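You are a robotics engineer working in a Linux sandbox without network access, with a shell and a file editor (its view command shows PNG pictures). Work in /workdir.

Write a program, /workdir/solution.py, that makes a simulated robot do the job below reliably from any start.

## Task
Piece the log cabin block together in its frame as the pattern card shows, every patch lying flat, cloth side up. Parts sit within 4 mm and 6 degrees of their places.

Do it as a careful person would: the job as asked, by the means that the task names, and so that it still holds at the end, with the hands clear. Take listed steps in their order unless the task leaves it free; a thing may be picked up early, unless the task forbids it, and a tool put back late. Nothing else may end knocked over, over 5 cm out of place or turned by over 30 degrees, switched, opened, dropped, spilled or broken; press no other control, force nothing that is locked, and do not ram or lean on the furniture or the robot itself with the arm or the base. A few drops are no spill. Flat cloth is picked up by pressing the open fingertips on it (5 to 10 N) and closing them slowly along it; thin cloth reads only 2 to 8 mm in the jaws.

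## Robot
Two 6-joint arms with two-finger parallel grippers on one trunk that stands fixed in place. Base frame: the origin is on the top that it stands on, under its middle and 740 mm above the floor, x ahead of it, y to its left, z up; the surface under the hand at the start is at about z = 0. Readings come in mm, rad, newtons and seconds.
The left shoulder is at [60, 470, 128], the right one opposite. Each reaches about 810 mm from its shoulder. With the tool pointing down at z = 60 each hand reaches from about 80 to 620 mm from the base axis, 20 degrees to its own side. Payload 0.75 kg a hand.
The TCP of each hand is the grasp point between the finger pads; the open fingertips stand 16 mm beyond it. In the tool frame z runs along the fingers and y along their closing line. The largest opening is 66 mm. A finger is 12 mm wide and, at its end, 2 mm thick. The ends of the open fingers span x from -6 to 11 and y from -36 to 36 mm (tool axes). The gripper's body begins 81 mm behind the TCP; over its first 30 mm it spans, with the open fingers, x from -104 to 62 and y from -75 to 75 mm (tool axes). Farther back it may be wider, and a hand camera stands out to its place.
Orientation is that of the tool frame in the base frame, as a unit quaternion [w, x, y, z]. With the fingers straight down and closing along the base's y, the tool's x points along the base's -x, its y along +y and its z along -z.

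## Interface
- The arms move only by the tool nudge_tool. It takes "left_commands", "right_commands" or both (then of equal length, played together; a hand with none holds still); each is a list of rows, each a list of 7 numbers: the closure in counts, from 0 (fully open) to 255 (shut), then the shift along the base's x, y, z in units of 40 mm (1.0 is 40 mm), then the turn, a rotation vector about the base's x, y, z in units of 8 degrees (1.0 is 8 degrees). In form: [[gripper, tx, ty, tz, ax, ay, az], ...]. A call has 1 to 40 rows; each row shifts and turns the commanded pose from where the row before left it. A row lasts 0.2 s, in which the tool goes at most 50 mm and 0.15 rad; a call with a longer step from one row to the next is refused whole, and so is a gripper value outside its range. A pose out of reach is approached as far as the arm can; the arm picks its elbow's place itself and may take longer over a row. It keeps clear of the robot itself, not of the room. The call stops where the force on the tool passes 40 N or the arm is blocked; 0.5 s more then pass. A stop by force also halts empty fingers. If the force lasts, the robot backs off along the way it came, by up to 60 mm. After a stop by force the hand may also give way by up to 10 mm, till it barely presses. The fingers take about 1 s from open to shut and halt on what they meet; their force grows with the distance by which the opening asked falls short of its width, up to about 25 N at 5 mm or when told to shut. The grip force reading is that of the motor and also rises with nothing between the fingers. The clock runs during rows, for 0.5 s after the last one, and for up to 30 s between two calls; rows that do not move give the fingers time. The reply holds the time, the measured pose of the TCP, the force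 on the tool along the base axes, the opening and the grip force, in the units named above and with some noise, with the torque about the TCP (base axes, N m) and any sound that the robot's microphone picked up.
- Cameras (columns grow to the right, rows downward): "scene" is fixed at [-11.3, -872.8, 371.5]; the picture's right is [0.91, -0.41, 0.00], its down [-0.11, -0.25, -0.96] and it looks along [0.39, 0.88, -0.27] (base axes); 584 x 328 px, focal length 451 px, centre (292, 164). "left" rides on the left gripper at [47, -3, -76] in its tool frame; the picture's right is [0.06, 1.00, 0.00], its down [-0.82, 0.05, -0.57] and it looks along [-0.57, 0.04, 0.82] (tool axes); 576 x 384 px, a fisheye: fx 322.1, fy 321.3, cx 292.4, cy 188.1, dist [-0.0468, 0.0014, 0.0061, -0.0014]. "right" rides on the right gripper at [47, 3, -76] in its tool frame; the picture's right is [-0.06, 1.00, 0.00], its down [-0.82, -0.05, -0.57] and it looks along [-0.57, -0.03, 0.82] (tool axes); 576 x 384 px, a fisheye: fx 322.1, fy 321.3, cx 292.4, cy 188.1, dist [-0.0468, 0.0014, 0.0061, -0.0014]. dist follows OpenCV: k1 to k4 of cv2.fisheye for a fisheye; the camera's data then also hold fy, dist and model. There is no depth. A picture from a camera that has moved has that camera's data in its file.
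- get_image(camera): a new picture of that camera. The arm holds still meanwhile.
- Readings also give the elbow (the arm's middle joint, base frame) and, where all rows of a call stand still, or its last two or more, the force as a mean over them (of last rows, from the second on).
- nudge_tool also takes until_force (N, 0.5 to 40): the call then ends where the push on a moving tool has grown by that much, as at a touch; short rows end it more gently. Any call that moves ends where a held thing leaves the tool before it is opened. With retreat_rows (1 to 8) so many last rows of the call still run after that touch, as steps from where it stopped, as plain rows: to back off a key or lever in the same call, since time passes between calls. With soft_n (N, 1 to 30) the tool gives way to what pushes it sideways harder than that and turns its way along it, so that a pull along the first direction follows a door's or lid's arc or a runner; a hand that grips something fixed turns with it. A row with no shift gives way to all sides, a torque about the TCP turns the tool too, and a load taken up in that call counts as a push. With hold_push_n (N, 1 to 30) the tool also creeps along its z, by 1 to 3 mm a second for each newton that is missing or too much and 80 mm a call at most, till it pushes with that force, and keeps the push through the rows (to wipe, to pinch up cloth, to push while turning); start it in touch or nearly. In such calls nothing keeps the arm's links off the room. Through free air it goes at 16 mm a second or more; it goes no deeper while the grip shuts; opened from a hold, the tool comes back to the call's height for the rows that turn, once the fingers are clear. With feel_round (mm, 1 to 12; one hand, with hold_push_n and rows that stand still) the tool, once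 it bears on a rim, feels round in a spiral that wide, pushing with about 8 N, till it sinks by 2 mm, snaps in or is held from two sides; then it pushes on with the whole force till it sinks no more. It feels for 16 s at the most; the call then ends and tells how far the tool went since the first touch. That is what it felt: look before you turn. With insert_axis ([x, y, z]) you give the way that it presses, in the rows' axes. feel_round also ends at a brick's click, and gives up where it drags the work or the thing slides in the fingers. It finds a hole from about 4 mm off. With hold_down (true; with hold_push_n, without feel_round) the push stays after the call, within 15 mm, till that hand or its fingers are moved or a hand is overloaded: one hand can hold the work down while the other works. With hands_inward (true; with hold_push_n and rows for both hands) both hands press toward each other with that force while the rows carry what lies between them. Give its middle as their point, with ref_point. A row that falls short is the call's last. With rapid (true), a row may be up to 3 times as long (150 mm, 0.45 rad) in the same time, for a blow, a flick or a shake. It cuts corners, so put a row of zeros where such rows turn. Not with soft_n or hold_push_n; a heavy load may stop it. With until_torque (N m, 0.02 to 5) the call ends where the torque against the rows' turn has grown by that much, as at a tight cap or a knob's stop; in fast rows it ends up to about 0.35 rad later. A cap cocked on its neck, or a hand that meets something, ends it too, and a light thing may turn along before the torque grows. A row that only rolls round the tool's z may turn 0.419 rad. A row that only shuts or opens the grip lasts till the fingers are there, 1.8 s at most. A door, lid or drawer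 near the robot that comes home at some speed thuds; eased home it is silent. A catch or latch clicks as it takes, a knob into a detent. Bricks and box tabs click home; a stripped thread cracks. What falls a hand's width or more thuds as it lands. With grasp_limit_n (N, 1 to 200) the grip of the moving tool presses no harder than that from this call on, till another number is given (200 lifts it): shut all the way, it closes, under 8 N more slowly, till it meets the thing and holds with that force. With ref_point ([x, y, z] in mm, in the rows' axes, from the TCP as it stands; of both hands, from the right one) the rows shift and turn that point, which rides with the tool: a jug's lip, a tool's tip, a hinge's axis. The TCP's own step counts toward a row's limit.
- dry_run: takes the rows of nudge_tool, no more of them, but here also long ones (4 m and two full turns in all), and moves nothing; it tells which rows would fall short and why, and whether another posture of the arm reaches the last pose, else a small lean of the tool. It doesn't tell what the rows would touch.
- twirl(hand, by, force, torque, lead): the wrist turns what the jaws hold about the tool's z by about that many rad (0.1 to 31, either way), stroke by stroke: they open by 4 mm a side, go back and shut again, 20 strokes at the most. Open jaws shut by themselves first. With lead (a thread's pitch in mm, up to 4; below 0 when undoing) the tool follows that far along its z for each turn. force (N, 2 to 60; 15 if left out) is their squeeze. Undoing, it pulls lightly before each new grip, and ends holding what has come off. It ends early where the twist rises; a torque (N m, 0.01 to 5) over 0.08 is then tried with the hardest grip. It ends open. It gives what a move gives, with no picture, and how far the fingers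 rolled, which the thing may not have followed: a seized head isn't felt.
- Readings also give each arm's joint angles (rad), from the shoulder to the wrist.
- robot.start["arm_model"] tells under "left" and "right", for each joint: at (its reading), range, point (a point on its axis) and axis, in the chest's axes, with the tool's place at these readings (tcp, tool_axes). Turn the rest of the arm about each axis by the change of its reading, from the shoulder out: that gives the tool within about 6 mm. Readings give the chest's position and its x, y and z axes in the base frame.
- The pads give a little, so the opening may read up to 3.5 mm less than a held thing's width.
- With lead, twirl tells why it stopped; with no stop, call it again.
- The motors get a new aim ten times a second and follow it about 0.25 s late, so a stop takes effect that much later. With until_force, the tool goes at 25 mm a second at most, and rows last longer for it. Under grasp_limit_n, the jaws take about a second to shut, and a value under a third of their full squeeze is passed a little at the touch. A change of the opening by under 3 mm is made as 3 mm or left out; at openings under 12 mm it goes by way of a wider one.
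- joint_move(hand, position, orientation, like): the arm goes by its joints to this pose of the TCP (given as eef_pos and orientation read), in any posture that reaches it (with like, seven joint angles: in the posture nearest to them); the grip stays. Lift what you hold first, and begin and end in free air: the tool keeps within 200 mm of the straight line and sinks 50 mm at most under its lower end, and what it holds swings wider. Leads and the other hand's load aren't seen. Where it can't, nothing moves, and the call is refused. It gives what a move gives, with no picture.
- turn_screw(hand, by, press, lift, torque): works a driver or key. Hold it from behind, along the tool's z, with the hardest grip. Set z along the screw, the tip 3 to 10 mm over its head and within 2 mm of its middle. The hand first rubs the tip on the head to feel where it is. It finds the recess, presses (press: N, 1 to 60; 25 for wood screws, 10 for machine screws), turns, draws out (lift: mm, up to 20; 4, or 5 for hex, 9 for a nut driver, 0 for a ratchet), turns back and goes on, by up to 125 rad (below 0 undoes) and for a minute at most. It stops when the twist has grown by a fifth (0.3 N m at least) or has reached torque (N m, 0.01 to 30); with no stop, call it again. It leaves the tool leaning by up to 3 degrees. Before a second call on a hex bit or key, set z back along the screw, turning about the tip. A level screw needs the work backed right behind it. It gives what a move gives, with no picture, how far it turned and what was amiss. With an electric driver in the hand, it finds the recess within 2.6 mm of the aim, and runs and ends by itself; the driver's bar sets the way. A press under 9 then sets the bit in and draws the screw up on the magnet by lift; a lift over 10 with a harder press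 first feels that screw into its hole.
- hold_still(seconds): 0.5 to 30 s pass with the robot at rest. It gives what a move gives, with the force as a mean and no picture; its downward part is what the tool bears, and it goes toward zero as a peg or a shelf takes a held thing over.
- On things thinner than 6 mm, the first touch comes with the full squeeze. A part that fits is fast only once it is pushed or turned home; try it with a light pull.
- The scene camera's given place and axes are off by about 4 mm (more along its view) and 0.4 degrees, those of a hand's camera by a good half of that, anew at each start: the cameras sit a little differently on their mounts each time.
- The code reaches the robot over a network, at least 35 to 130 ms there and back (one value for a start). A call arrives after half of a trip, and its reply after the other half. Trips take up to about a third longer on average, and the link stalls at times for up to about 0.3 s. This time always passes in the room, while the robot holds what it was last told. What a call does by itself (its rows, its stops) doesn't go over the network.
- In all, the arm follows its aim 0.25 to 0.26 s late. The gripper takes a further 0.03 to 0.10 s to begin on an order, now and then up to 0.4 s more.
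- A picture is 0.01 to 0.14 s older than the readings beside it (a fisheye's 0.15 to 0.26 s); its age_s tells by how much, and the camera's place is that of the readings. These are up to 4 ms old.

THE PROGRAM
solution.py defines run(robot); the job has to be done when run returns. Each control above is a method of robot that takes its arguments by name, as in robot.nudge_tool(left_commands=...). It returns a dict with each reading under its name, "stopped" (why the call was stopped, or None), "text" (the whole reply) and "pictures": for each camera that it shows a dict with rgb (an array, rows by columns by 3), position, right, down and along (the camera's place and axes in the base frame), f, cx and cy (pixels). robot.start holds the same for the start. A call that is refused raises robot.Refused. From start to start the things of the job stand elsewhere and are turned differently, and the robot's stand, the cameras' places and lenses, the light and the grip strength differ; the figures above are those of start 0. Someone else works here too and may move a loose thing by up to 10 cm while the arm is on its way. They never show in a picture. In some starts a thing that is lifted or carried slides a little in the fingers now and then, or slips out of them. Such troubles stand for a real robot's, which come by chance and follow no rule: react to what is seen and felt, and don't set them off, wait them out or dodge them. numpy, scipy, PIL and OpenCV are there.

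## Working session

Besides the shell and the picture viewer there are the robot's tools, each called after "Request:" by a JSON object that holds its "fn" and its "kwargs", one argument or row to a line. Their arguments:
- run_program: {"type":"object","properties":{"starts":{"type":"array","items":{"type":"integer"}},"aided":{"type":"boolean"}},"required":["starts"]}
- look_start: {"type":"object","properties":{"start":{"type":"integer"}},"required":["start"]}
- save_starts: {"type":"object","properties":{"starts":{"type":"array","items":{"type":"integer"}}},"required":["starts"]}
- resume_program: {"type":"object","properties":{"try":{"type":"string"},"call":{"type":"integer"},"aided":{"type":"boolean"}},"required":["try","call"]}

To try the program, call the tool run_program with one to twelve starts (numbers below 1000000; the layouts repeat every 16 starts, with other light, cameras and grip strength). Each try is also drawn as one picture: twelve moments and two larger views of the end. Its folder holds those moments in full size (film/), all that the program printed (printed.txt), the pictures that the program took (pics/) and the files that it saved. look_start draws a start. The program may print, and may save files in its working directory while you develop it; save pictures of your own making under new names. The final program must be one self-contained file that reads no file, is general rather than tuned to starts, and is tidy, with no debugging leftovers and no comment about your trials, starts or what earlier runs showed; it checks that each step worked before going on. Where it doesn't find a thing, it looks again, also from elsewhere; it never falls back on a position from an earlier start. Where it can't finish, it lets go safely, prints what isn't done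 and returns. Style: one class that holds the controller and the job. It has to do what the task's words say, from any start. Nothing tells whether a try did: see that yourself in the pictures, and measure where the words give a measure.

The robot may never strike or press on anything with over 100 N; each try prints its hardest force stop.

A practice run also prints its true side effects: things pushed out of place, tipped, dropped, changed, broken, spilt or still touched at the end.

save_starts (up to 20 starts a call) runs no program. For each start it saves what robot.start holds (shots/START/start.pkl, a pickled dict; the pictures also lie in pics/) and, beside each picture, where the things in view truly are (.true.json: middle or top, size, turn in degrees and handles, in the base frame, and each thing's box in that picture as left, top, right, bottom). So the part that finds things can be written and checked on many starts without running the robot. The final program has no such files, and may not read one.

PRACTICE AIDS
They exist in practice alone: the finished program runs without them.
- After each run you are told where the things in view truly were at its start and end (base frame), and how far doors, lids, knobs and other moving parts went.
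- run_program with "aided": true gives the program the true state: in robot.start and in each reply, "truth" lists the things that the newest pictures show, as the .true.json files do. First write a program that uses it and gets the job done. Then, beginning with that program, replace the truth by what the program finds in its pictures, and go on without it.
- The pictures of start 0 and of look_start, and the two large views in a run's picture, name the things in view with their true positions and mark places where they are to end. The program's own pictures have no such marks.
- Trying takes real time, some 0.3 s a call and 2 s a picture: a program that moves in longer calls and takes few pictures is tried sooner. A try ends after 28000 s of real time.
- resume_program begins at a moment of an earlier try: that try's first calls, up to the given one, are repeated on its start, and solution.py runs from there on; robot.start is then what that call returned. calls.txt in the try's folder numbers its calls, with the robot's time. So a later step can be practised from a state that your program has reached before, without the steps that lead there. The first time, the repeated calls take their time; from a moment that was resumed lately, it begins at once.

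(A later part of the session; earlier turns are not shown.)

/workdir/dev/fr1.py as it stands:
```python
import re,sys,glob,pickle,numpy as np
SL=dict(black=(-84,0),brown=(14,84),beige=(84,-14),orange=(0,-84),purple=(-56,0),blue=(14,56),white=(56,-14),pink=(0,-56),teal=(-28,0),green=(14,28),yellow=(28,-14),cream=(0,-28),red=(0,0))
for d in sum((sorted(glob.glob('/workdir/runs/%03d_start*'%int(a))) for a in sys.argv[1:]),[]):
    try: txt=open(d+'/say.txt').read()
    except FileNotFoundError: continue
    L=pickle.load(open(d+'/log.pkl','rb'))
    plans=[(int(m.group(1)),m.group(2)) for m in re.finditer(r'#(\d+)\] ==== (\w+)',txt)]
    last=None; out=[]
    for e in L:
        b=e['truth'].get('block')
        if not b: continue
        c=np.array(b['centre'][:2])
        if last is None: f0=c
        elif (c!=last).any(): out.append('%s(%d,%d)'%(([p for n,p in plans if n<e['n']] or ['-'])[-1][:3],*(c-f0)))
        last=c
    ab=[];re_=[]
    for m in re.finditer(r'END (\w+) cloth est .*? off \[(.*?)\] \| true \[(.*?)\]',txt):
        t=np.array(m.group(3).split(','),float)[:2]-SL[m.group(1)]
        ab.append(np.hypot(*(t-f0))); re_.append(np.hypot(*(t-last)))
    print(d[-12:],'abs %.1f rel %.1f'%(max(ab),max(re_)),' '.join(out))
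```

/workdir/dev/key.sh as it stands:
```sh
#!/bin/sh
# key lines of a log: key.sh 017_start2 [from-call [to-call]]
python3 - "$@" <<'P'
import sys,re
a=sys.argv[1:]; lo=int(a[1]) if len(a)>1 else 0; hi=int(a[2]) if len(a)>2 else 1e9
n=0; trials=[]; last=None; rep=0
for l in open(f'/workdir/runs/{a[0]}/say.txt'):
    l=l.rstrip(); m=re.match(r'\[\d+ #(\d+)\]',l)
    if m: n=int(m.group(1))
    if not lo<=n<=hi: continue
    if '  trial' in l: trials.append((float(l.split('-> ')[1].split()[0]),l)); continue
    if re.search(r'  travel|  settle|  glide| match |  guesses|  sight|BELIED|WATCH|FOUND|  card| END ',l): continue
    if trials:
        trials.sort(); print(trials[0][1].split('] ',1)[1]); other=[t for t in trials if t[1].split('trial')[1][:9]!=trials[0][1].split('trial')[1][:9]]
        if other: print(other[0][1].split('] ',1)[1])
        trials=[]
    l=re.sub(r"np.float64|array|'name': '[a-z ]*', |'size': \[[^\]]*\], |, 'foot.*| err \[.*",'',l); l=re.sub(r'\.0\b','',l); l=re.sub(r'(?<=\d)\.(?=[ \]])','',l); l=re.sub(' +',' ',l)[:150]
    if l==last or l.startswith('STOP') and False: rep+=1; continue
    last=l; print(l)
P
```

Request:
{"fn": "run_program", "kwargs": {
  "starts": [128,129,130,131,132,133,134,135,136,137,139,141],
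  "aided": true
}}

```text
start 128: the program ran to its end; ended at 1363 s after 666 calls; force stops 0; side effects: none; picture: runs/044_start128/film.png
truly, at the start (base frame, mm): red patch square middle [516.0, -73.0, 9.0], turned -160.0 degrees; cream patch square middle [390.0, -148.0, 9.0], turned 84.0 degrees; yellow patch strip middle [220.0, 389.0, 9.0], turned 78.0 degrees; green patch strip middle [499.0, -381.0, 9.0], turned -113.0 degrees; teal patch strip middle [531.0, -273.0, 9.0], turned -98.0 degrees; pink patch strip middle [525.0, 365.0, 9.0], turned -39.0 degrees; white patch strip middle [439.0, -254.0, 9.0], turned 38.0 degrees; blue patch strip middle [372.0, 520.0, 9.0], turned -153.0 degrees; purple patch strip middle [531.0, 208.0, 9.0], turned 91.0 degrees; orange patch strip middle [256.0, -180.0, 9.0], turned -30.0 degrees; beige patch strip middle [363.0, 319.0, 9.0], turned -30.0 degrees; brown patch strip middle [269.0, -359.0, 9.0], turned 177.0 degrees; black patch strip middle [261.0, 176.0, 9.0], turned 2.0 degrees; block frame middle [360.0, 5.0, 9.0], turned -90.0 degrees; pattern card middle [676.0, 16.0, 133.0], turned -90.0 degrees
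truly, at the end (base frame, mm): red patch square middle [360.0, 3.0, 17.0], turned -90.0 degrees; cream patch square middle [361.0, -25.0, 17.0], turned 90.0 degrees; yellow patch strip middle [391.0, -9.0, 17.0], turned -90.0 degrees; green patch strip middle [374.0, 34.0, 17.0], turned -1.0 degrees; teal patch strip middle [331.0, 4.0, 17.0], turned -90.0 degrees; pink patch strip middle [360.0, -54.0, 17.0], turned 0.0 degrees; white patch strip middle [418.0, -10.0, 17.0], turned -90.0 degrees; blue patch strip middle [375.0, 62.0, 17.0], turned 180.0 degrees; purple patch strip middle [303.0, 3.0, 17.0], turned 90.0 degrees; orange patch strip middle [361.0, -81.0, 17.0], turned 0.0 degrees; beige patch strip middle [446.0, -9.0, 17.0], turned 90.0 degrees; brown patch strip middle [374.0, 89.0, 17.0], turned 0.0 degrees; black patch strip middle [276.0, 5.0, 17.0], turned -90.0 degrees
the brown patch slipped out of the fingers
The block is pieced together.

start 129: the program ran to its end; ended at 836 s after 491 calls; force stops 0; side effects: none; picture: runs/044_start129/film.png
truly, at the start (base frame, mm): red patch square middle [397.0, 136.0, 9.0], turned -163.0 degrees; cream patch square middle [248.0, -490.0, 9.0], turned 178.0 degrees; yellow patch strip middle [477.0, 89.0, 9.0], turned -42.0 degrees; green patch strip middle [329.0, -507.0, 9.0], turned -2.0 degrees; teal patch strip middle [449.0, -271.0, 9.0], turned 76.0 degrees; pink patch strip middle [384.0, 367.0, 9.0], turned 5.0 degrees; white patch strip middle [298.0, -247.0, 9.0], turned -3.0 degrees; blue patch strip middle [240.0, 196.0, 9.0], turned 133.0 degrees; purple patch strip middle [213.0, 335.0, 9.0], turned -29.0 degrees; orange patch strip middle [511.0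, -489.0, 9.0], turned -105.0 degrees; beige patch strip middle [430.0, 248.0, 9.0], turned -14.0 degrees; brown patch strip middle [276.0, -348.0, 9.0], turned -14.0 degrees; black patch strip middle [261.0, 63.0, 9.0], turned -3.0 degrees; block frame middle [360.0, -95.0, 9.0], turned -90.0 degrees; peg board middle [335.0, 830.0, 12.0], turned -90.0 degrees
truly, at the end (base frame, mm): red patch square middle [359.0, -95.0, 17.0], turned 0.0 degrees; cream patch square middle [360.0, -124.0, 17.0], turned -88.0 degrees; yellow patch strip middle [390.0, -109.0, 17.0], turned -90.0 degrees; green patch strip middle [374.0, -64.0, 17.0], turned 0.0 degrees; teal patch strip middle [332.0, -93.0, 17.0], turned 90.0 degrees; pink patch strip middle [359.0, -153.0, 17.0], turned -180.0 degrees; white patch strip middle [418.0, -108.0, 17.0], turned 90.0 degrees; blue patch strip middle [373.0, -37.0, 17.0], turned 0.0 degrees; purple patch strip middle [302.0, -94.0, 17.0], turned 90.0 degrees; orange patch strip middle [359.0, -180.0, 17.0], turned -180.0 degrees; beige patch strip middle [446.0, -107.0, 17.0], turned -90.0 degrees; brown patch strip middle [373.0, -9.0, 17.0], turned -180.0 degrees; black patch strip middle [275.0, -96.0, 17.0], turned -90.0 degrees; peg board middle [335.0, 830.0, 12.0], turned -90.0 degrees
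The block is pieced together.

start 130: the program ran to its end; ended at 756 s after 433 calls; force stops 0; side effects: none; picture: runs/044_start130/film.png
truly, at the start (base frame, mm): red patch square middle [386.0, 418.0, 9.0], turned 39.0 degrees; cream patch square middle [299.0, -179.0, 9.0], turned 119.0 degrees; yellow patch strip middle [591.0, 325.0, 9.0], turned 85.0 degrees; teal patch strip middle [460.0, -395.0, 9.0], turned 95.0 degrees; pink patch strip middle [423.0, 282.0, 9.0], turned 155.0 degrees; white patch strip middle [140.0, -99.0, 9.0], turned -81.0 degrees; blue patch strip middle [217.0, 229.0, 9.0], turned 12.0 degrees; purple patch strip middle [263.0, 397.0, 9.0], turned -137.0 degrees; orange patch strip middle [276.0, -322.0, 9.0], turned -103.0 degrees; beige patch strip middle [231.0, 299.0, 9.0], turned -4.0 degrees; brown patch strip middle [429.0, -260.0, 9.0], turned 170.0 degrees; black patch strip middle [394.0, 197.0, 9.0], turned 1.0 degrees; block frame middle [360.0, 5.0, 9.0], turned -90.0 degrees; pattern card middle [687.0, -35.0, 133.0], turned -96.0 degrees
truly, at the end (base frame, mm): red patch square middle [360.0, 5.0, 17.0], turned 0.0 degrees; cream patch square middle [361.0, -23.0, 17.0], turned 180.0 degrees; yellow patch strip middle [390.0, -9.0, 17.0], turned -90.0 degrees; green patch strip middle [374.0, 34.0, 17.0], turned 180.0 degrees; teal patch strip middle [333.0, 4.0, 17.0], turned 90.0 degrees; pink patch strip middle [360.0, -52.0, 17.0], turned 0.0 degrees; white patch strip middle [419.0, -8.0, 17.0], turned 90.0 degrees; blue patch strip middle [373.0, 64.0, 17.0], turned 0.0 degrees; purple patch strip middle [303.0, 6.0, 17.0], turned 90.0 degrees; orange patch strip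 middle [360.0, -80.0, 17.0], turned -180.0 degrees; beige patch strip middle [446.0, -7.0, 17.0], turned 90.0 degrees; brown patch strip middle [374.0, 91.0, 17.0], turned 0.0 degrees; black patch strip middle [275.0, 5.0, 17.0], turned -90.0 degrees
the green patch is not where it was
The block is pieced together.

start 131: the program ran to its end; ended at 842 s after 475 calls; force stops 0; side effects: none; picture: runs/044_start131/film.png
truly, at the start (base frame, mm): red patch square middle [494.0, 200.0, 9.0], turned 127.0 degrees; cream patch square middle [520.0, -125.0, 9.0], turned -100.0 degrees; yellow patch strip middle [474.0, 410.0, 9.0], turned -58.0 degrees; green patch strip middle [616.0, -313.0, 9.0], turned -59.0 degrees; teal patch strip middle [516.0, -241.0, 9.0], turned 92.0 degrees; pink patch strip middle [158.0, 53.0, 9.0], turned 84.0 degrees; white patch strip middle [114.0, -55.0, 9.0], turned -164.0 degrees; blue patch strip middle [150.0, 286.0, 9.0], turned 99.0 degrees; purple patch strip middle [313.0, 432.0, 9.0], turned -93.0 degrees; orange patch strip middle [334.0, -378.0, 9.0], turned 177.0 degrees; beige patch strip middle [438.0, 281.0, 9.0], turned 12.0 degrees; brown patch strip middle [396.0, -254.0, 9.0], turned -66.0 degrees; black patch strip middle [338.0, 191.0, 9.0], turned 2.0 degrees; block frame middle [360.0, 5.0, 9.0], turned -90.0 degrees; pattern card middle [655.0, -23.0, 133.0], turned -92.0 degrees
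truly, at the end (base frame, mm): red patch square middle [362.0, 6.0, 17.0], turned 0.0 degrees; cream patch square middle [360.0, -24.0, 17.0], turned 90.0 degrees; yellow patch strip middle [391.0, -9.0, 17.0], turned 90.0 degrees; green patch strip middle [373.0, 35.0, 17.0], turned 180.0 degrees; teal patch strip middle [331.0, 4.0, 17.0], turned 90.0 degrees; pink patch strip middle [360.0, -53.0, 17.0], turned 0.0 degrees; white patch strip middle [419.0, -8.0, 17.0], turned 90.0 degrees; blue patch strip middle [374.0, 63.0, 17.0], turned -180.0 degrees; purple patch strip middle [303.0, 4.0, 17.0], turned -90.0 degrees; orange patch strip middle [360.0, -81.0, 17.0], turned -180.0 degrees; beige patch strip middle [446.0, -10.0, 17.0], turned 90.0 degrees; brown patch strip middle [373.0, 90.0, 17.0], turned 0.0 degrees; black patch strip middle [276.0, 5.0, 17.0], turned -90.0 degrees
the brown patch slipped out of the fingers
the purple patch slipped out of the fingers
The block is pieced together.

start 132: the program ran to its end; ended at 803 s after 437 calls; force stops 0; side effects: none; picture: runs/044_start132/film.png
truly, at the start (base frame, mm): red patch square middle [269.0, 434.0, 9.0], turned 37.0 degrees; cream patch square middle [467.0, -151.0, 9.0], turned -58.0 degrees; yellow patch strip middle [549.0, 300.0, 9.0], turned -172.0 degrees; green patch strip middle [520.0, -265.0, 9.0], turned -102.0 degrees; teal patch strip middle [369.0, -218.0, 9.0], turned 9.0 degrees; pink patch strip middle [412.0, 345.0, 9.0], turned 80.0 degrees; white patch strip middle [248.0, -190.0, 9.0], turned -19.0 degrees; blue patch strip middle [316.0, 311.0, 9.0], turned 113.0 degrees; purple patch strip middle [437.0, 494.0, 9.0], turned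 63.0 degrees; orange patch strip middle [209.0, -348.0, 9.0], turned 122.0 degrees; beige patch strip middle [206.0, 302.0, 9.0], turned 64.0 degrees; brown patch strip middle [182.0, -34.0, 9.0], turned 72.0 degrees; black patch strip middle [417.0, 201.0, 9.0], turned 9.0 degrees; block frame middle [360.0, 5.0, 9.0], turned -90.0 degrees; pattern card middle [657.0, 14.0, 133.0], turned -90.0 degrees
truly, at the end (base frame, mm): red patch square middle [361.0, 4.0, 17.0], turned -88.0 degrees; cream patch square middle [360.0, -25.0, 17.0], turned 2.0 degrees; yellow patch strip middle [390.0, -9.0, 17.0], turned 90.0 degrees; green patch strip middle [374.0, 35.0, 17.0], turned 2.0 degrees; teal patch strip middle [330.0, 5.0, 17.0], turned 90.0 degrees; pink patch strip middle [360.0, -53.0, 17.0], turned 0.0 degrees; white patch strip middle [418.0, -7.0, 17.0], turned -90.0 degrees; blue patch strip middle [375.0, 63.0, 17.0], turned -180.0 degrees; purple patch strip middle [303.0, 4.0, 17.0], turned -90.0 degrees; orange patch strip middle [361.0, -81.0, 17.0], turned 0.0 degrees; beige patch strip middle [446.0, -9.0, 17.0], turned -90.0 degrees; brown patch strip middle [373.0, 90.0, 17.0], turned -180.0 degrees; black patch strip middle [275.0, 5.0, 17.0], turned -90.0 degrees
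the beige patch is not where it was
The block is pieced together.

start 133: the program ran to its end; ended at 1103 s after 591 calls; force stops 0; side effects: none; picture: runs/044_start133/film.png
truly, at the start (base frame, mm): red patch square middle [246.0, 269.0, 9.0], turned 34.0 degrees; cream patch square middle [128.0, -193.0, 9.0], turned -164.0 degrees; yellow patch strip middle [336.0, 396.0, 9.0], turned -52.0 degrees; green patch strip middle [466.0, -210.0, 9.0], turned -137.0 degrees; teal patch strip middle [476.0, -35.0, 9.0], turned 83.0 degrees; pink patch strip middle [463.0, 169.0, 9.0], turned 81.0 degrees; white patch strip middle [312.0, -157.0, 9.0], turned -13.0 degrees; blue patch strip middle [349.0, 256.0, 9.0], turned -155.0 degrees; purple patch strip middle [471.0, 450.0, 9.0], turned 14.0 degrees; orange patch strip middle [210.0, -325.0, 9.0], turned -139.0 degrees; beige patch strip middle [117.0, 284.0, 9.0], turned 171.0 degrees; brown patch strip middle [339.0, -367.0, 9.0], turned 95.0 degrees; black patch strip middle [228.0, 171.0, 9.0], turned 1.0 degrees; block frame middle [310.0, 5.0, 9.0], turned -90.0 degrees; pattern card middle [641.0, 29.0, 133.0], turned -95.0 degrees
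truly, at the end (base frame, mm): red patch square middle [310.0, 4.0, 17.0], turned 0.0 degrees; cream patch square middle [310.0, -24.0, 17.0], turned 180.0 degrees; yellow patch strip middle [340.0, -11.0, 17.0], turned -91.0 degrees; green patch strip middle [324.0, 34.0, 17.0], turned 0.0 degrees; teal patch strip middle [281.0, 6.0, 17.0], turned -89.0 degrees; pink patch strip middle [310.0, -53.0, 17.0], turned -1.0 degrees; white patch strip middle [368.0, -9.0, 17.0], turned 90.0 degrees; blue patch strip middle [324.0, 63.0, 17.0], turned -180.0 degrees; purple patch strip middle [253.0, 5.0, 17.0], turned -90.0 degrees; orange patch strip middle [311.0, -81.0, 17.0], turned -180.0 degrees; beige patch strip middle [396.0, -8.0, 17.0], turned -90.0 degrees; brown patch strip middle [322.0, 90.0, 17.0], turned -180.0 degrees; black patch strip middle [225.0, 4.0, 17.0], turned -90.0 degrees
the brown patch is not where it was
the brown patch slipped out of the fingers
The block is pieced together.

start 134: the program ran to its end; ended at 1496 s after 768 calls; force stops 0; side effects: none; picture: runs/044_start134/film.png
truly, at the start (base frame, mm): red patch square middle [203.0, 210.0, 9.0], turned 79.0 degrees; cream patch square middle [223.0, -501.0, 9.0], turned 148.0 degrees; yellow patch strip middle [551.0, 283.0, 9.0], turned -79.0 degrees; green patch strip middle [558.0, -345.0, 9.0], turned -168.0 degrees; teal patch strip middle [384.0, -400.0, 9.0], turned 124.0 degrees; pink patch strip middle [318.0, 358.0, 9.0], turned 62.0 degrees; white patch strip middle [237.0, -381.0, 9.0], turned 172.0 degrees; blue patch strip middle [151.0, 296.0, 9.0], turned 130.0 degrees; purple patch strip middle [455.0, 371.0, 9.0], turned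 17.0 degrees; orange patch strip middle [309.0, -260.0, 9.0], turned -3.0 degrees; beige patch strip middle [354.0, 196.0, 9.0], turned -177.0 degrees; brown patch strip middle [407.0, -311.0, 9.0], turned 2.0 degrees; black patch strip middle [231.0, 93.0, 9.0], turned -23.0 degrees; block frame middle [360.0, -95.0, 9.0], turned -90.0 degrees; pattern card middle [637.0, -49.0, 133.0], turned -102.0 degrees
truly, at the end (base frame, mm): red patch square middle [359.0, -94.0, 17.0], turned -90.0 degrees; cream patch square middle [361.0, -125.0, 17.0], turned -90.0 degrees; yellow patch strip middle [389.0, -110.0, 17.0], turned -90.0 degrees; green patch strip middle [375.0, -66.0, 17.0], turned 179.0 degrees; teal patch strip middle [330.0, -95.0, 17.0], turned -90.0 degrees; pink patch strip middle [360.0, -153.0, 17.0], turned -180.0 degrees; white patch strip middle [418.0, -110.0, 17.0], turned -90.0 degrees; blue patch strip middle [373.0, -37.0, 17.0], turned 0.0 degrees; purple patch strip middle [302.0, -93.0, 17.0], turned 90.0 degrees; orange patch strip middle [360.0, -180.0, 17.0], turned 0.0 degrees; beige patch strip middle [446.0, -109.0, 17.0], turned 90.0 degrees; brown patch strip middle [372.0, -9.0, 17.0], turned -180.0 degrees; black patch strip middle [275.0, -96.0, 17.0], turned -90.0 degrees; peg board middle [335.0, 830.0, 12.0], turned -90.0 degrees
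the pink patch slipped out of the fingers
the pink patch is not where it was
the pink patch slipped out of the fingers
the teal patch slipped out of the fingers
the teal patch slipped out of the fingers
The block is pieced together.

start 135: the program ran to its end; ended at 802 s after 461 calls; force stops 0; side effects: none; picture: runs/044_start135/film.png
truly, at the start (base frame, mm): red patch square middle [494.0, 160.0, 9.0], turned 143.0 degrees; cream patch square middle [464.0, -189.0, 9.0], turned 92.0 degrees; yellow patch strip middle [310.0, 458.0, 9.0], turned 78.0 degrees; green patch strip middle [514.0, -395.0, 9.0], turned -1.0 degrees; teal patch strip middle [401.0, -273.0, 9.0], turned 163.0 degrees; pink patch strip middle [287.0, 365.0, 9.0], turned -20.0 degrees; white patch strip middle [253.0, -185.0, 9.0], turned -20.0 degrees; blue patch strip middle [602.0, 263.0, 9.0], turned 6.0 degrees; purple patch strip middle [444.0, 368.0, 9.0], turned -106.0 degrees; orange patch strip middle [381.0, -387.0, 9.0], turned -48.0 degrees; beige patch strip middle [297.0, 305.0, 9.0], turned 2.0 degrees; brown patch strip middle [190.0, -308.0, 9.0], turned -162.0 degrees; black patch strip middle [309.0, 216.0, 9.0], turned -25.0 degrees; block frame middle [360.0, 5.0, 9.0], turned -90.0 degrees; pattern card middle [670.0, -47.0, 133.0], turned -98.0 degrees
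truly, at the end (base frame, mm): red patch square middle [362.0, 5.0, 17.0], turned 0.0 degrees; cream patch square middle [361.0, -25.0, 17.0], turned 180.0 degrees; yellow patch strip middle [391.0, -9.0, 17.0], turned 91.0 degrees; green patch strip middle [374.0, 35.0, 17.0], turned 180.0 degrees; teal patch strip middle [331.0, 5.0, 17.0], turned -91.0 degrees; pink patch strip middle [361.0, -53.0, 17.0], turned -180.0 degrees; white patch strip middle [419.0, -9.0, 17.0], turned -90.0 degrees; blue patch strip middle [374.0, 63.0, 17.0], turned -180.0 degrees; purple patch strip middle [303.0, 4.0, 17.0], turned -90.0 degrees; orange patch strip middle [361.0, -80.0, 17.0], turned 0.0 degrees; beige patch strip middle [446.0, -9.0, 17.0], turned 90.0 degrees; brown patch strip middle [373.0, 90.0, 17.0], turned 0.0 degrees; black patch strip middle [276.0, 5.0, 17.0], turned -90.0 degrees
the brown patch is not where it was
The block is pieced together.

start 136: the program ran to its end; ended at 823 s after 459 calls; force stops 0; side effects: none; picture: runs/044_start136/film.png
truly, at the start (base frame, mm): red patch square middle [429.0, 341.0, 9.0], turned 21.0 degrees; cream patch square middle [461.0, -146.0, 9.0], turned 59.0 degrees; yellow patch strip middle [403.0, 493.0, 9.0], turned 2.0 degrees; green patch strip middle [437.0, -363.0, 9.0], turned -139.0 degrees; teal patch strip middle [517.0, -146.0, 9.0], turned -89.0 degrees; pink patch strip middle [334.0, 406.0, 9.0], turned 131.0 degrees; white patch strip middle [339.0, -301.0, 9.0], turned -1.0 degrees; blue patch strip middle [190.0, 232.0, 9.0], turned -92.0 degrees; purple patch strip middle [550.0, 401.0, 9.0], turned 57.0 degrees; orange patch strip middle [365.0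, -224.0, 9.0], turned -166.0 degrees; beige patch strip middle [357.0, 271.0, 9.0], turned 0.0 degrees; brown patch strip middle [137.0, -301.0, 9.0], turned 159.0 degrees; black patch strip middle [343.0, 199.0, 9.0], turned 10.0 degrees; block frame middle [360.0, 5.0, 9.0], turned -90.0 degrees; pattern card middle [666.0, 47.0, 133.0], turned -85.0 degrees
truly, at the end (base frame, mm): red patch square middle [361.0, 4.0, 17.0], turned 90.0 degrees; cream patch square middle [361.0, -26.0, 17.0], turned 90.0 degrees; yellow patch strip middle [391.0, -10.0, 17.0], turned 90.0 degrees; green patch strip middle [374.0, 34.0, 17.0], turned 0.0 degrees; teal patch strip middle [332.0, 4.0, 17.0], turned -90.0 degrees; pink patch strip middle [361.0, -54.0, 17.0], turned 0.0 degrees; white patch strip middle [419.0, -9.0, 17.0], turned -90.0 degrees; blue patch strip middle [376.0, 62.0, 17.0], turned 0.0 degrees; purple patch strip middle [304.0, 5.0, 17.0], turned -90.0 degrees; orange patch strip middle [361.0, -81.0, 17.0], turned 180.0 degrees; beige patch strip middle [446.0, -8.0, 17.0], turned 90.0 degrees; brown patch strip middle [374.0, 90.0, 17.0], turned 0.0 degrees; black patch strip middle [276.0, 4.0, 17.0], turned -90.0 degrees
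the purple patch is not where it was
The block is pieced together.

start 137: the program ran to its end; ended at 823 s after 461 calls; force stops 0; side effects: none; picture: runs/044_start137/film.png
truly, at the start (base frame, mm): red patch square middle [322.0, 357.0, 9.0], turned 72.0 degrees; cream patch square middle [589.0, -236.0, 9.0], turned 124.0 degrees; yellow patch strip middle [495.0, 223.0, 9.0], turned -15.0 degrees; green patch strip middle [92.0, -128.0, 9.0], turned 165.0 degrees; teal patch strip middle [111.0, -281.0, 9.0], turned -112.0 degrees; pink patch strip middle [460.0, 455.0, 9.0], turned -172.0 degrees; white patch strip middle [168.0, -112.0, 9.0], turned -83.0 degrees; blue patch strip middle [286.0, 237.0, 9.0], turned 8.0 degrees; purple patch strip middle [211.0, 362.0, 9.0], turned 4.0 degrees; orange patch strip middle [441.0, -392.0, 9.0], turned -44.0 degrees; beige patch strip middle [395.0, 298.0, 9.0], turned -3.0 degrees; brown patch strip middle [416.0, -174.0, 9.0], turned 160.0 degrees; black patch strip middle [386.0, 159.0, 9.0], turned -2.0 degrees; block frame middle [360.0, 5.0, 9.0], turned -90.0 degrees; pattern card middle [671.0, 86.0, 133.0], turned -95.0 degrees
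truly, at the end (base frame, mm): red patch square middle [361.0, 4.0, 17.0], turned -90.0 degrees; cream patch square middle [361.0, -26.0, 17.0], turned 180.0 degrees; yellow patch strip middle [389.0, -9.0, 17.0], turned -91.0 degrees; green patch strip middle [374.0, 34.0, 17.0], turned -1.0 degrees; teal patch strip middle [331.0, 4.0, 17.0], turned -90.0 degrees; pink patch strip middle [361.0, -54.0, 17.0], turned 0.0 degrees; white patch strip middle [419.0, -8.0, 17.0], turned 90.0 degrees; blue patch strip middle [375.0, 62.0, 17.0], turned 0.0 degrees; purple patch strip middle [303.0, 4.0, 17.0], turned -90.0 degrees; orange patch strip middle [361.0, -81.0, 17.0], turned 0.0 degrees; beige patch strip middle [446.0, -11.0, 17.0], turned 90.0 degrees; brown patch strip middle [374.0, 90.0, 17.0], turned 0.0 degrees; black patch strip middle [275.0, 4.0, 17.0], turned -90.0 degrees
the white patch is not where it was
The block is pieced together.

start 139: the program ran to its end; ended at 900 s after 501 calls; force stops 0; side effects: none; picture: runs/044_start139/film.png
truly, at the start (base frame, mm): red patch square middle [438.0, 290.0, 9.0], turned -129.0 degrees; cream patch square middle [208.0, -292.0, 9.0], turned 173.0 degrees; yellow patch strip middle [486.0, 203.0, 9.0], turned 82.0 degrees; green patch strip middle [313.0, -413.0, 9.0], turned -22.0 degrees; teal patch strip middle [412.0, -224.0, 9.0], turned 27.0 degrees; pink patch strip middle [516.0, 356.0, 9.0], turned -18.0 degrees; white patch strip middle [264.0, -244.0, 9.0], turned 5.0 degrees; blue patch strip middle [155.0, 291.0, 9.0], turned -173.0 degrees; purple patch strip middle [224.0, 436.0, 9.0], turned 43.0 degrees; orange patch strip middle [512.0,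 -409.0, 9.0], turned -102.0 degrees; beige patch strip middle [199.0, 206.0, 9.0], turned 170.0 degrees; brown patch strip middle [435.0, -356.0, 9.0], turned -98.0 degrees; black patch strip middle [359.0, 137.0, 9.0], turned 4.0 degrees; block frame middle [360.0, -45.0, 9.0], turned -90.0 degrees; pattern card middle [655.0, 58.0, 133.0], turned -88.0 degrees
truly, at the end (base frame, mm): red patch square middle [359.0, -45.0, 17.0], turned 1.0 degrees; cream patch square middle [358.0, -75.0, 17.0], turned 178.0 degrees; yellow patch strip middle [388.0, -58.0, 17.0], turned -90.0 degrees; green patch strip middle [373.0, -15.0, 17.0], turned 179.0 degrees; teal patch strip middle [330.0, -44.0, 17.0], turned 90.0 degrees; pink patch strip middle [360.0, -102.0, 17.0], turned -180.0 degrees; white patch strip middle [418.0, -58.0, 17.0], turned 90.0 degrees; blue patch strip middle [373.0, 12.0, 17.0], turned -1.0 degrees; purple patch strip middle [302.0, -45.0, 17.0], turned 90.0 degrees; orange patch strip middle [359.0, -130.0, 17.0], turned 180.0 degrees; beige patch strip middle [445.0, -57.0, 17.0], turned -90.0 degrees; brown patch strip middle [373.0, 41.0, 17.0], turned 0.0 degrees; black patch strip middle [274.0, -46.0, 17.0], turned -90.0 degrees
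the beige patch slipped out of the fingers
The block is pieced together.

start 141: the program ran to its end; ended at 1270 s after 656 calls; force stops 0; side effects: none; picture: runs/044_start141/film.png
truly, at the start (base frame, mm): red patch square middle [494.0, 415.0, 9.0], turned 77.0 degrees; cream patch square middle [478.0, -344.0, 9.0], turned -155.0 degrees; yellow patch strip middle [635.0, 363.0, 9.0], turned -143.0 degrees; green patch strip middle [589.0, -212.0, 9.0], turned -90.0 degrees; teal patch strip middle [484.0, -221.0, 9.0], turned 16.0 degrees; pink patch strip middle [339.0, 426.0, 9.0], turned -17.0 degrees; white patch strip middle [426.0, -144.0, 9.0], turned 177.0 degrees; blue patch strip middle [225.0, 471.0, 9.0], turned -106.0 degrees; purple patch strip middle [436.0, 292.0, 9.0], turned 44.0 degrees; orange patch strip middle [284.0, -323.0, 9.0], turned -29.0 degrees; beige patch strip middle [262.0, 309.0, 9.0], turned -145.0 degrees; brown patch strip middle [155.0, -150.0, 9.0], turned 177.0 degrees; black patch strip middle [240.0, 172.0, 9.0], turned 172.0 degrees; block frame middle [360.0, 5.0, 9.0], turned -90.0 degrees; pattern card middle [612.0, 80.0, 133.0], turned -89.0 degrees
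truly, at the end (base frame, mm): red patch square middle [361.0, 5.0, 17.0], turned -90.0 degrees; cream patch square middle [360.0, -24.0, 17.0], turned -90.0 degrees; yellow patch strip middle [390.0, -10.0, 17.0], turned -90.0 degrees; green patch strip middle [373.0, 35.0, 17.0], turned 180.0 degrees; teal patch strip middle [332.0, 6.0, 17.0], turned 90.0 degrees; pink patch strip middle [361.0, -53.0, 17.0], turned 180.0 degrees; white patch strip middle [419.0, -8.0, 17.0], turned 90.0 degrees; blue patch strip middle [374.0, 62.0, 17.0], turned -180.0 degrees; purple patch strip middle [303.0, 4.0, 17.0], turned -90.0 degrees; orange patch strip middle [361.0, -81.0, 17.0], turned 0.0 degrees; beige patch strip middle [446.0, -8.0, 17.0], turned -90.0 degrees; brown patch strip middle [374.0, 90.0, 17.0], turned 0.0 degrees; black patch strip middle [275.0, 4.0, 17.0], turned 90.0 degrees
the brown patch is not where it was
the yellow patch is not where it should be
The block is pieced together.
```

```bash
cd /workdir/dev; python3 fr1.py 44; for r in 043_start125 044_start141; do echo "== $r"; ./key.sh $r | grep -E "yellow" | cut -c1-140; done
```

```text
044_start128 abs 3.0 rel 2.2 bla(0,-1) bro(1,-1)
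044_start129 abs 3.0 rel 3.0 bei(0,1) ora(0,0)
044_start130 abs 3.2 rel 2.8 ora(1,0) blu(1,1)
044_start131 abs 3.2 rel 2.8 bla(0,-1) bro(1,-1) bei(1,0)
044_start132 abs 2.8 rel 3.0 bla(0,-1) bei(0,0) ora(1,0)
044_start133 abs 2.8 rel 2.8 bla(0,-1) bro(1,-1) bei(1,0) pur(0,0)
044_start134 abs 2.8 rel 2.8 
044_start135 abs 3.0 rel 2.2 bla(0,-1) bro(1,-1) bei(1,0)
044_start136 abs 3.2 rel 2.2 bla(0,-1) bro(1,-1)
044_start137 abs 3.2 rel 2.8 bla(0,-1) ora(1,-1)
044_start139 abs 2.8 rel 2.8 bla(0,1) bei(0,0)
044_start141 abs 3.2 rel 3.6 bla(0,-1) ora(1,-1)
== 043_start125
[218 #77] IDENTIFY yellow [639 358 9] 0
[238 #86] MEASURED yellow cloth est [638.3 359.3 9 ] yaw 36.5 tilt 0 | true [635, 363, 9] -143 tilt 0
[707 #377] ==== yellow no plan
[707 #377] DRAG yellow [637.88 359.23 17.98] [-17.32 10 ]
[736 #389] MEASURED yellow cloth est [635.4 361.9 9 ] yaw 36.3 tilt 0 | true [633, 366, 9] -143 tilt 0
[736 #389] ==== yellow no plan
[736 #389] DRAG yellow [635.43 361.88 17.99] [-10 17.32]
[778 #408] MEASURED yellow unknown {'centre': [629, 371, 9], 'yaw': -144, 'tilt': 0
PRINT the yellow patch is not where it should be
[778 #408] IDENTIFY yellow [626 379 9] 0
[805 #417] MEASURED yellow cloth est [632.2 367.3 9 ] yaw 35.7 tilt 0 | true [629, 371, 9] -144 tilt 0
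[805 #417] ==== yellow no plan
[805 #417] DRAG yellow [632.19 367.31 18 ] [-17.32 10 ]
[836 #431] MEASURED yellow cloth est [620.2 372.7 9 ] yaw 35.7 tilt 0 | true [617, 377, 9] -144 tilt 0
[836 #431] ==== yellow no plan
[836 #431] DRAG yellow [620.24 372.69 18 ] [-20 0]
[866 #445] MEASURED yellow cloth est [611.2 372.4 9 ] yaw 36 tilt 0 | true [609, 376, 9] -144 tilt 0
[866 #445] ==== yellow no plan
[866 #445] DRAG yellow [611.21 372.4 18 ] [-20 0]
[896 #459] MEASURED yellow cloth est [602.9 372.4 9 ] yaw 35.9 tilt 0 | true [600, 376, 9] -144 tilt 0
[896 #459] ==== yellow no plan
[896 #459] DRAG yellow [602.9 372.38 17.99] [-20 0]
[929 #475] MEASURED yellow cloth est [594 373.2 9 ] yaw 36.3 tilt 0 | true [591, 376, 9] -144 tilt 0
[929 #475] ==== yellow left cost 3.4 lay lean -5 [17.35 0 16.47] 46 [389 -13 17] 1.3s
[977 #504] MEASURED yellow cloth est [390.2 -14.3 17.4] yaw 88.3 tilt 0 off [ 1.3 -1.6] | true [390, -11, 17] -91 tilt 0
== 044_start141
[892 #475] ==== yellow no plan
[892 #475] DRAG yellow [638.84 360.9 17.86] [-17.32 10 ]
[925 #489] MEASURED yellow cloth est [634.7 361.9 9 ] yaw 36.6 tilt 0 | true [631, 364, 9] -143 tilt 0
[925 #489] ==== yellow no plan
[925 #489] DRAG yellow [634.66 361.87 17.99] [-10 17.32]
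[954 #501] MEASURED yellow cloth est [632.5 365.7 9 ] yaw 35.6 tilt 0 | true [629, 368, 9] -144 tilt 0
[954 #501] ==== yellow no plan
[954 #501] DRAG yellow [632.46 365.68 17.99] [-10 17.32]
[993 #516] MEASURED yellow unknown {'centre': [627, 373, 9], 'yaw': -144, 'tilt': 0
PRINT the yellow patch is not where it should be
[993 #516] IDENTIFY yellow [623 383 9] 0
[1023 #525] MEASURED yellow cloth est [631 370 9] yaw 35.6 tilt 0 | true [627, 373, 9] -144 tilt 0
[1023 #525] ==== yellow no plan
[1023 #525] DRAG yellow [630.96 369.95 17.99] [-17.32 10 ]
[1056 #541] MEASURED yellow cloth est [621.5 375.9 9 ] yaw 36 tilt 0 | true [618, 378, 9] -144 tilt 0
[1056 #541] ==== yellow no plan
[1056 #541] DRAG yellow [621.53 375.86 17.99] [-20 0]
[1087 #554] MEASURED yellow cloth est [613.6 376.1 9 ] yaw 36 tilt 0 | true [610, 378, 9] -144 tilt 0
[1087 #554] ==== yellow no plan
[1087 #554] DRAG yellow [613.55 376.09 17.99] [-20 0]
[1120 #570] MEASURED yellow cloth est [605.5 376.5 9 ] yaw 36.1 tilt 0 | true [602, 378, 9] -144 tilt 0
[1120 #570] ==== yellow left cost 3.9 lay lean -5 [17.35 0 16.47] 46 [390 -11 17] 1.3s
[1168 #598] MEASURED yellow cloth est [391.2 -11.3 17.3] yaw 89.8 tilt 0 off [ 1.7 -0.3] | true [390, -10, 17] -90 tilt 0
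```

```bash
cd /workdir/dev; ./key.sh 044_start128 | grep -E "brown|PRINT" | cut -c1-150 | head -50
```

```text
[188 #86] ==== brown right cost 3 set_down lean 0 [ 4 0 16.7] 46 [165 6 9] 1.8s
[227 #107] MEASURED brown cloth est [164.9 5.4 9 ] yaw 90.6 tilt 0 | true [164, 5, 9] -90 tilt 0
[227 #107] ==== brown left cost 0 lay lean 0 [ 4 0 16.7] 46 [374 91 17] 0.5s
PRINT the brown patch slipped out of the fingers
[253 #118] IDENTIFY brown [165 6 66] 0
[290 #127] MEASURED brown wood est [119.1 6.1 9 ] yaw 91.5 tilt 0 | true [118, 5, 9] -89 tilt 180
[290 #127] ==== ROLL brown wood None 0.8s
[290 #127] DRAG brown [119.08 6.06 17.99] [10 17.32]
[316 #141] MEASURED brown wood est [128.7 23.3 9 ] yaw 91.8 tilt 0 | true [128, 22, 9] -89 tilt 180
[316 #141] ==== ROLL brown wood ('right', (5), ([ 250., -251., 16]), (0)) 0.7s
[362 #163] IDENTIFY brown [ 250 -261 16] 0
[403 #173] MEASURED brown wood est [ 248.1 -241.1 9 ] yaw -1.9 tilt 0 | true [245, -242, 9] 178 tilt 180
[403 #173] ==== ROLL brown wood ('right', (0.3), ([ 250., -313., 16]), (30)) 0.9s
[434 #191] IDENTIFY brown [ 255 -322 16] 0
[477 #201] MEASURED brown wood est [ 241.9 -306.7 9 ] yaw 30.6 tilt 0 | true [239, -307, 9] -150 tilt 180
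[477 #201] ==== ROLL brown wood ('right', (0.1), ([ 250., -313., 16]), (30)) 1.0s
[508 #219] IDENTIFY brown [ 255 -322 16] 0
[550 #229] MEASURED brown wood est [ 242.7 -306.6 9 ] yaw 30.8 tilt 0 | true [239, -307, 9] -150 tilt 180
[550 #229] ==== ROLL brown wood ('right', (0.1), ([ 250., -313., 16]), (30)) 0.9s
[580 #247] IDENTIFY brown [ 255 -322 16] 0
[622 #257] MEASURED brown wood est [ 243.2 -306.1 9 ] yaw 29.8 tilt 0 | true [240, -307, 9] -151 tilt 180
[622 #257] ==== ROLL brown wood ('right', (0.1), ([ 250., -313., 16]), (30)) 1.0s
[653 #276] IDENTIFY brown [ 255 -322 16] 0
[703 #286] MEASURED brown side est [ 252.3 -323 13.5] yaw 30.3 tilt 0 | true [249, -325, 14] -150 tilt 90
[703 #286] ==== ROLL brown side ('right', (0.1), ([ 250., -313., 15]), (30)) 1.0s
[735 #304] IDENTIFY brown [ 255 -322 15] 0
[770 #314] MEASURED brown cloth est [ 250 -320 9] yaw 29.7 tilt 0 | true [246, -321, 9] -151 tilt 0
[770 #314] ==== brown right cost 3 set_down lean 0 [ 4 0 16.7] 46 [165 20 10] 2.1s
[806 #332] MEASURED brown cloth est [165.2 18.9 9 ] yaw 90.8 tilt 0 | true [165, 18, 9] -90 tilt 0
[806 #332] ==== brown left cost 0 lay lean 0 [ 4 0 16.7] 46 [374 91 17] 0.7s
[858 #363] MEASURED brown cloth est [374 92.1 17.2] yaw 0.5 tilt 0 off [-0.5 0.8] | true [374, 89, 17] 0 tilt 0
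PRINT The block is pieced together.
```

```bash
cd /workdir; ls; cp -r src src_v19 2>/dev/null; cd src; cat final.sh; ./final.sh; cd ..; wc -l solution.py; awk 'length>120' solution.py | wc -l; diff solution.py final_v18.py; cat dev/ends.py
```

```text
__pycache__
dev
final_v14.py
final_v18.py
pics
runs
say.txt
shots
solution.py
src
src_v10
src_v11
src_v12
src_v13
src_v14
src_v15
src_v16
src_v17
src_v18
start0
tab.py
#!/bin/sh
cd /workdir/src; cat a_head.py b_arm.py c_see.py d_find.py e_job.py f_main.py g_run.py | grep -v '# DEV' > ../solution.py
1815 solution.py
0
650c650
<         """Lift the hand, and what it holds, clear of the patches and out from the arm's foot."""
---
>         """Lift the hand, and what it holds, clear of the patches."""
652,657c652,654
<         points = carry(tool, self.hull(arm, arm.opening))
<         lift = CARRY_HEIGHT - points[:, 2].min()
<         if lift > 10:
<             nearest = min((points - arm.shoulder)[points[:, 2] < CARRY_HEIGHT, :2], key=np.linalg.norm)
<             outward = nearest * max(0, (FOOT + 6) / np.linalg.norm(nearest) - 1)
<             self.glide(arm, shifted(tool, np.r_[outward, lift, 0, 0, 0]), stray=150)
---
>         low = carry(tool, self.hull(arm, arm.opening))[:, 2].min()
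>         if low < CARRY_HEIGHT - 10:
>             self.glide(arm, raised(tool, CARRY_HEIGHT - low), stray=150)
import numpy as np
SL=dict(red=(0,0),cream=(0,-28),yellow=(28,-14),green=(14,28),teal=(-28,0),pink=(0,-56),white=(56,-14),blue=(14,56),purple=(-56,0),orange=(0,-84),beige=(84,-14),brown=(14,84),black=(-84,0))
R={
200:((360,5),"360 5 361 -24 390 -8 374 35 331 4 360 -52 418 -9 374 63 302 5 361 -80 446 -6 373 91 275 5"),
201:((360,5),"362 5 361 -25 390 -10 375 34 332 5 362 -53 418 -8 375 62 303 4 362 -81 446 -9 375 90 276 4"),
202:((310,5),"311 5 311 -25 340 -9 324 35 281 4 310 -53 368 -9 324 62 253 4 310 -81 396 -9 323 90 225 5"),
203:((360,-45),"359 -46 360 -74 390 -59 374 -15 331 -44 359 -102 418 -58 375 13 303 -45 360 -130 445 -57 373 40 275 -44"),
204:((360,5),"360 5 360 -25 390 -8 374 35 331 6 361 -53 418 -10 375 63 303 4 360 -80 446 -8 372 90 275 5"),
205:((360,5),"360 4 361 -24 390 -9 375 35 332 7 361 -52 419 -7 375 63 303 6 360 -81 446 -8 373 90 275 4"),
206:((360,5),"360 5 360 -25 390 -10 376 33 331 4 361 -53 418 -9 374 62 302 5 360 -81 446 -10 373 90 275 4"),
207:((360,5),"361 5 361 -25 390 -9 374 35 331 4 361 -53 418 -8 375 63 303 4 360 -81 446 -8 374 90 276 5"),
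208:((360,5),"362 5 361 -26 391 -9 374 35 332 3 360 -54 418 -10 374 62 302 3 361 -81 446 -9 373 89 275 4"),
209:((360,-95),"360 -93 360 -124 390 -109 374 -65 331 -94 360 -152 419 -107 375 -36 303 -93 359 -180 446 -107 374 -9 275 -96"),
210:((360,5),"360 5 360 -26 390 -11 375 33 333 3 360 -53 419 -11 375 62 303 5 362 -80 446 -9 374 90 276 5"),
211:((360,5),"361 7 361 -20 388 -8 374 36 332 7 361 -51 418 -9 375 63 303 4 361 -80 446 -9 373 90 275 5")}
for k,(f,s) in R.items():
    p=np.array(s.split(),float).reshape(-1,2)-f-np.array(list(SL.values())); d=np.hypot(*p.T)
    print(k,' '.join('%s %.1f'%(list(SL)[i],d[i]) for i in np.argsort(-d)[:3]))
```

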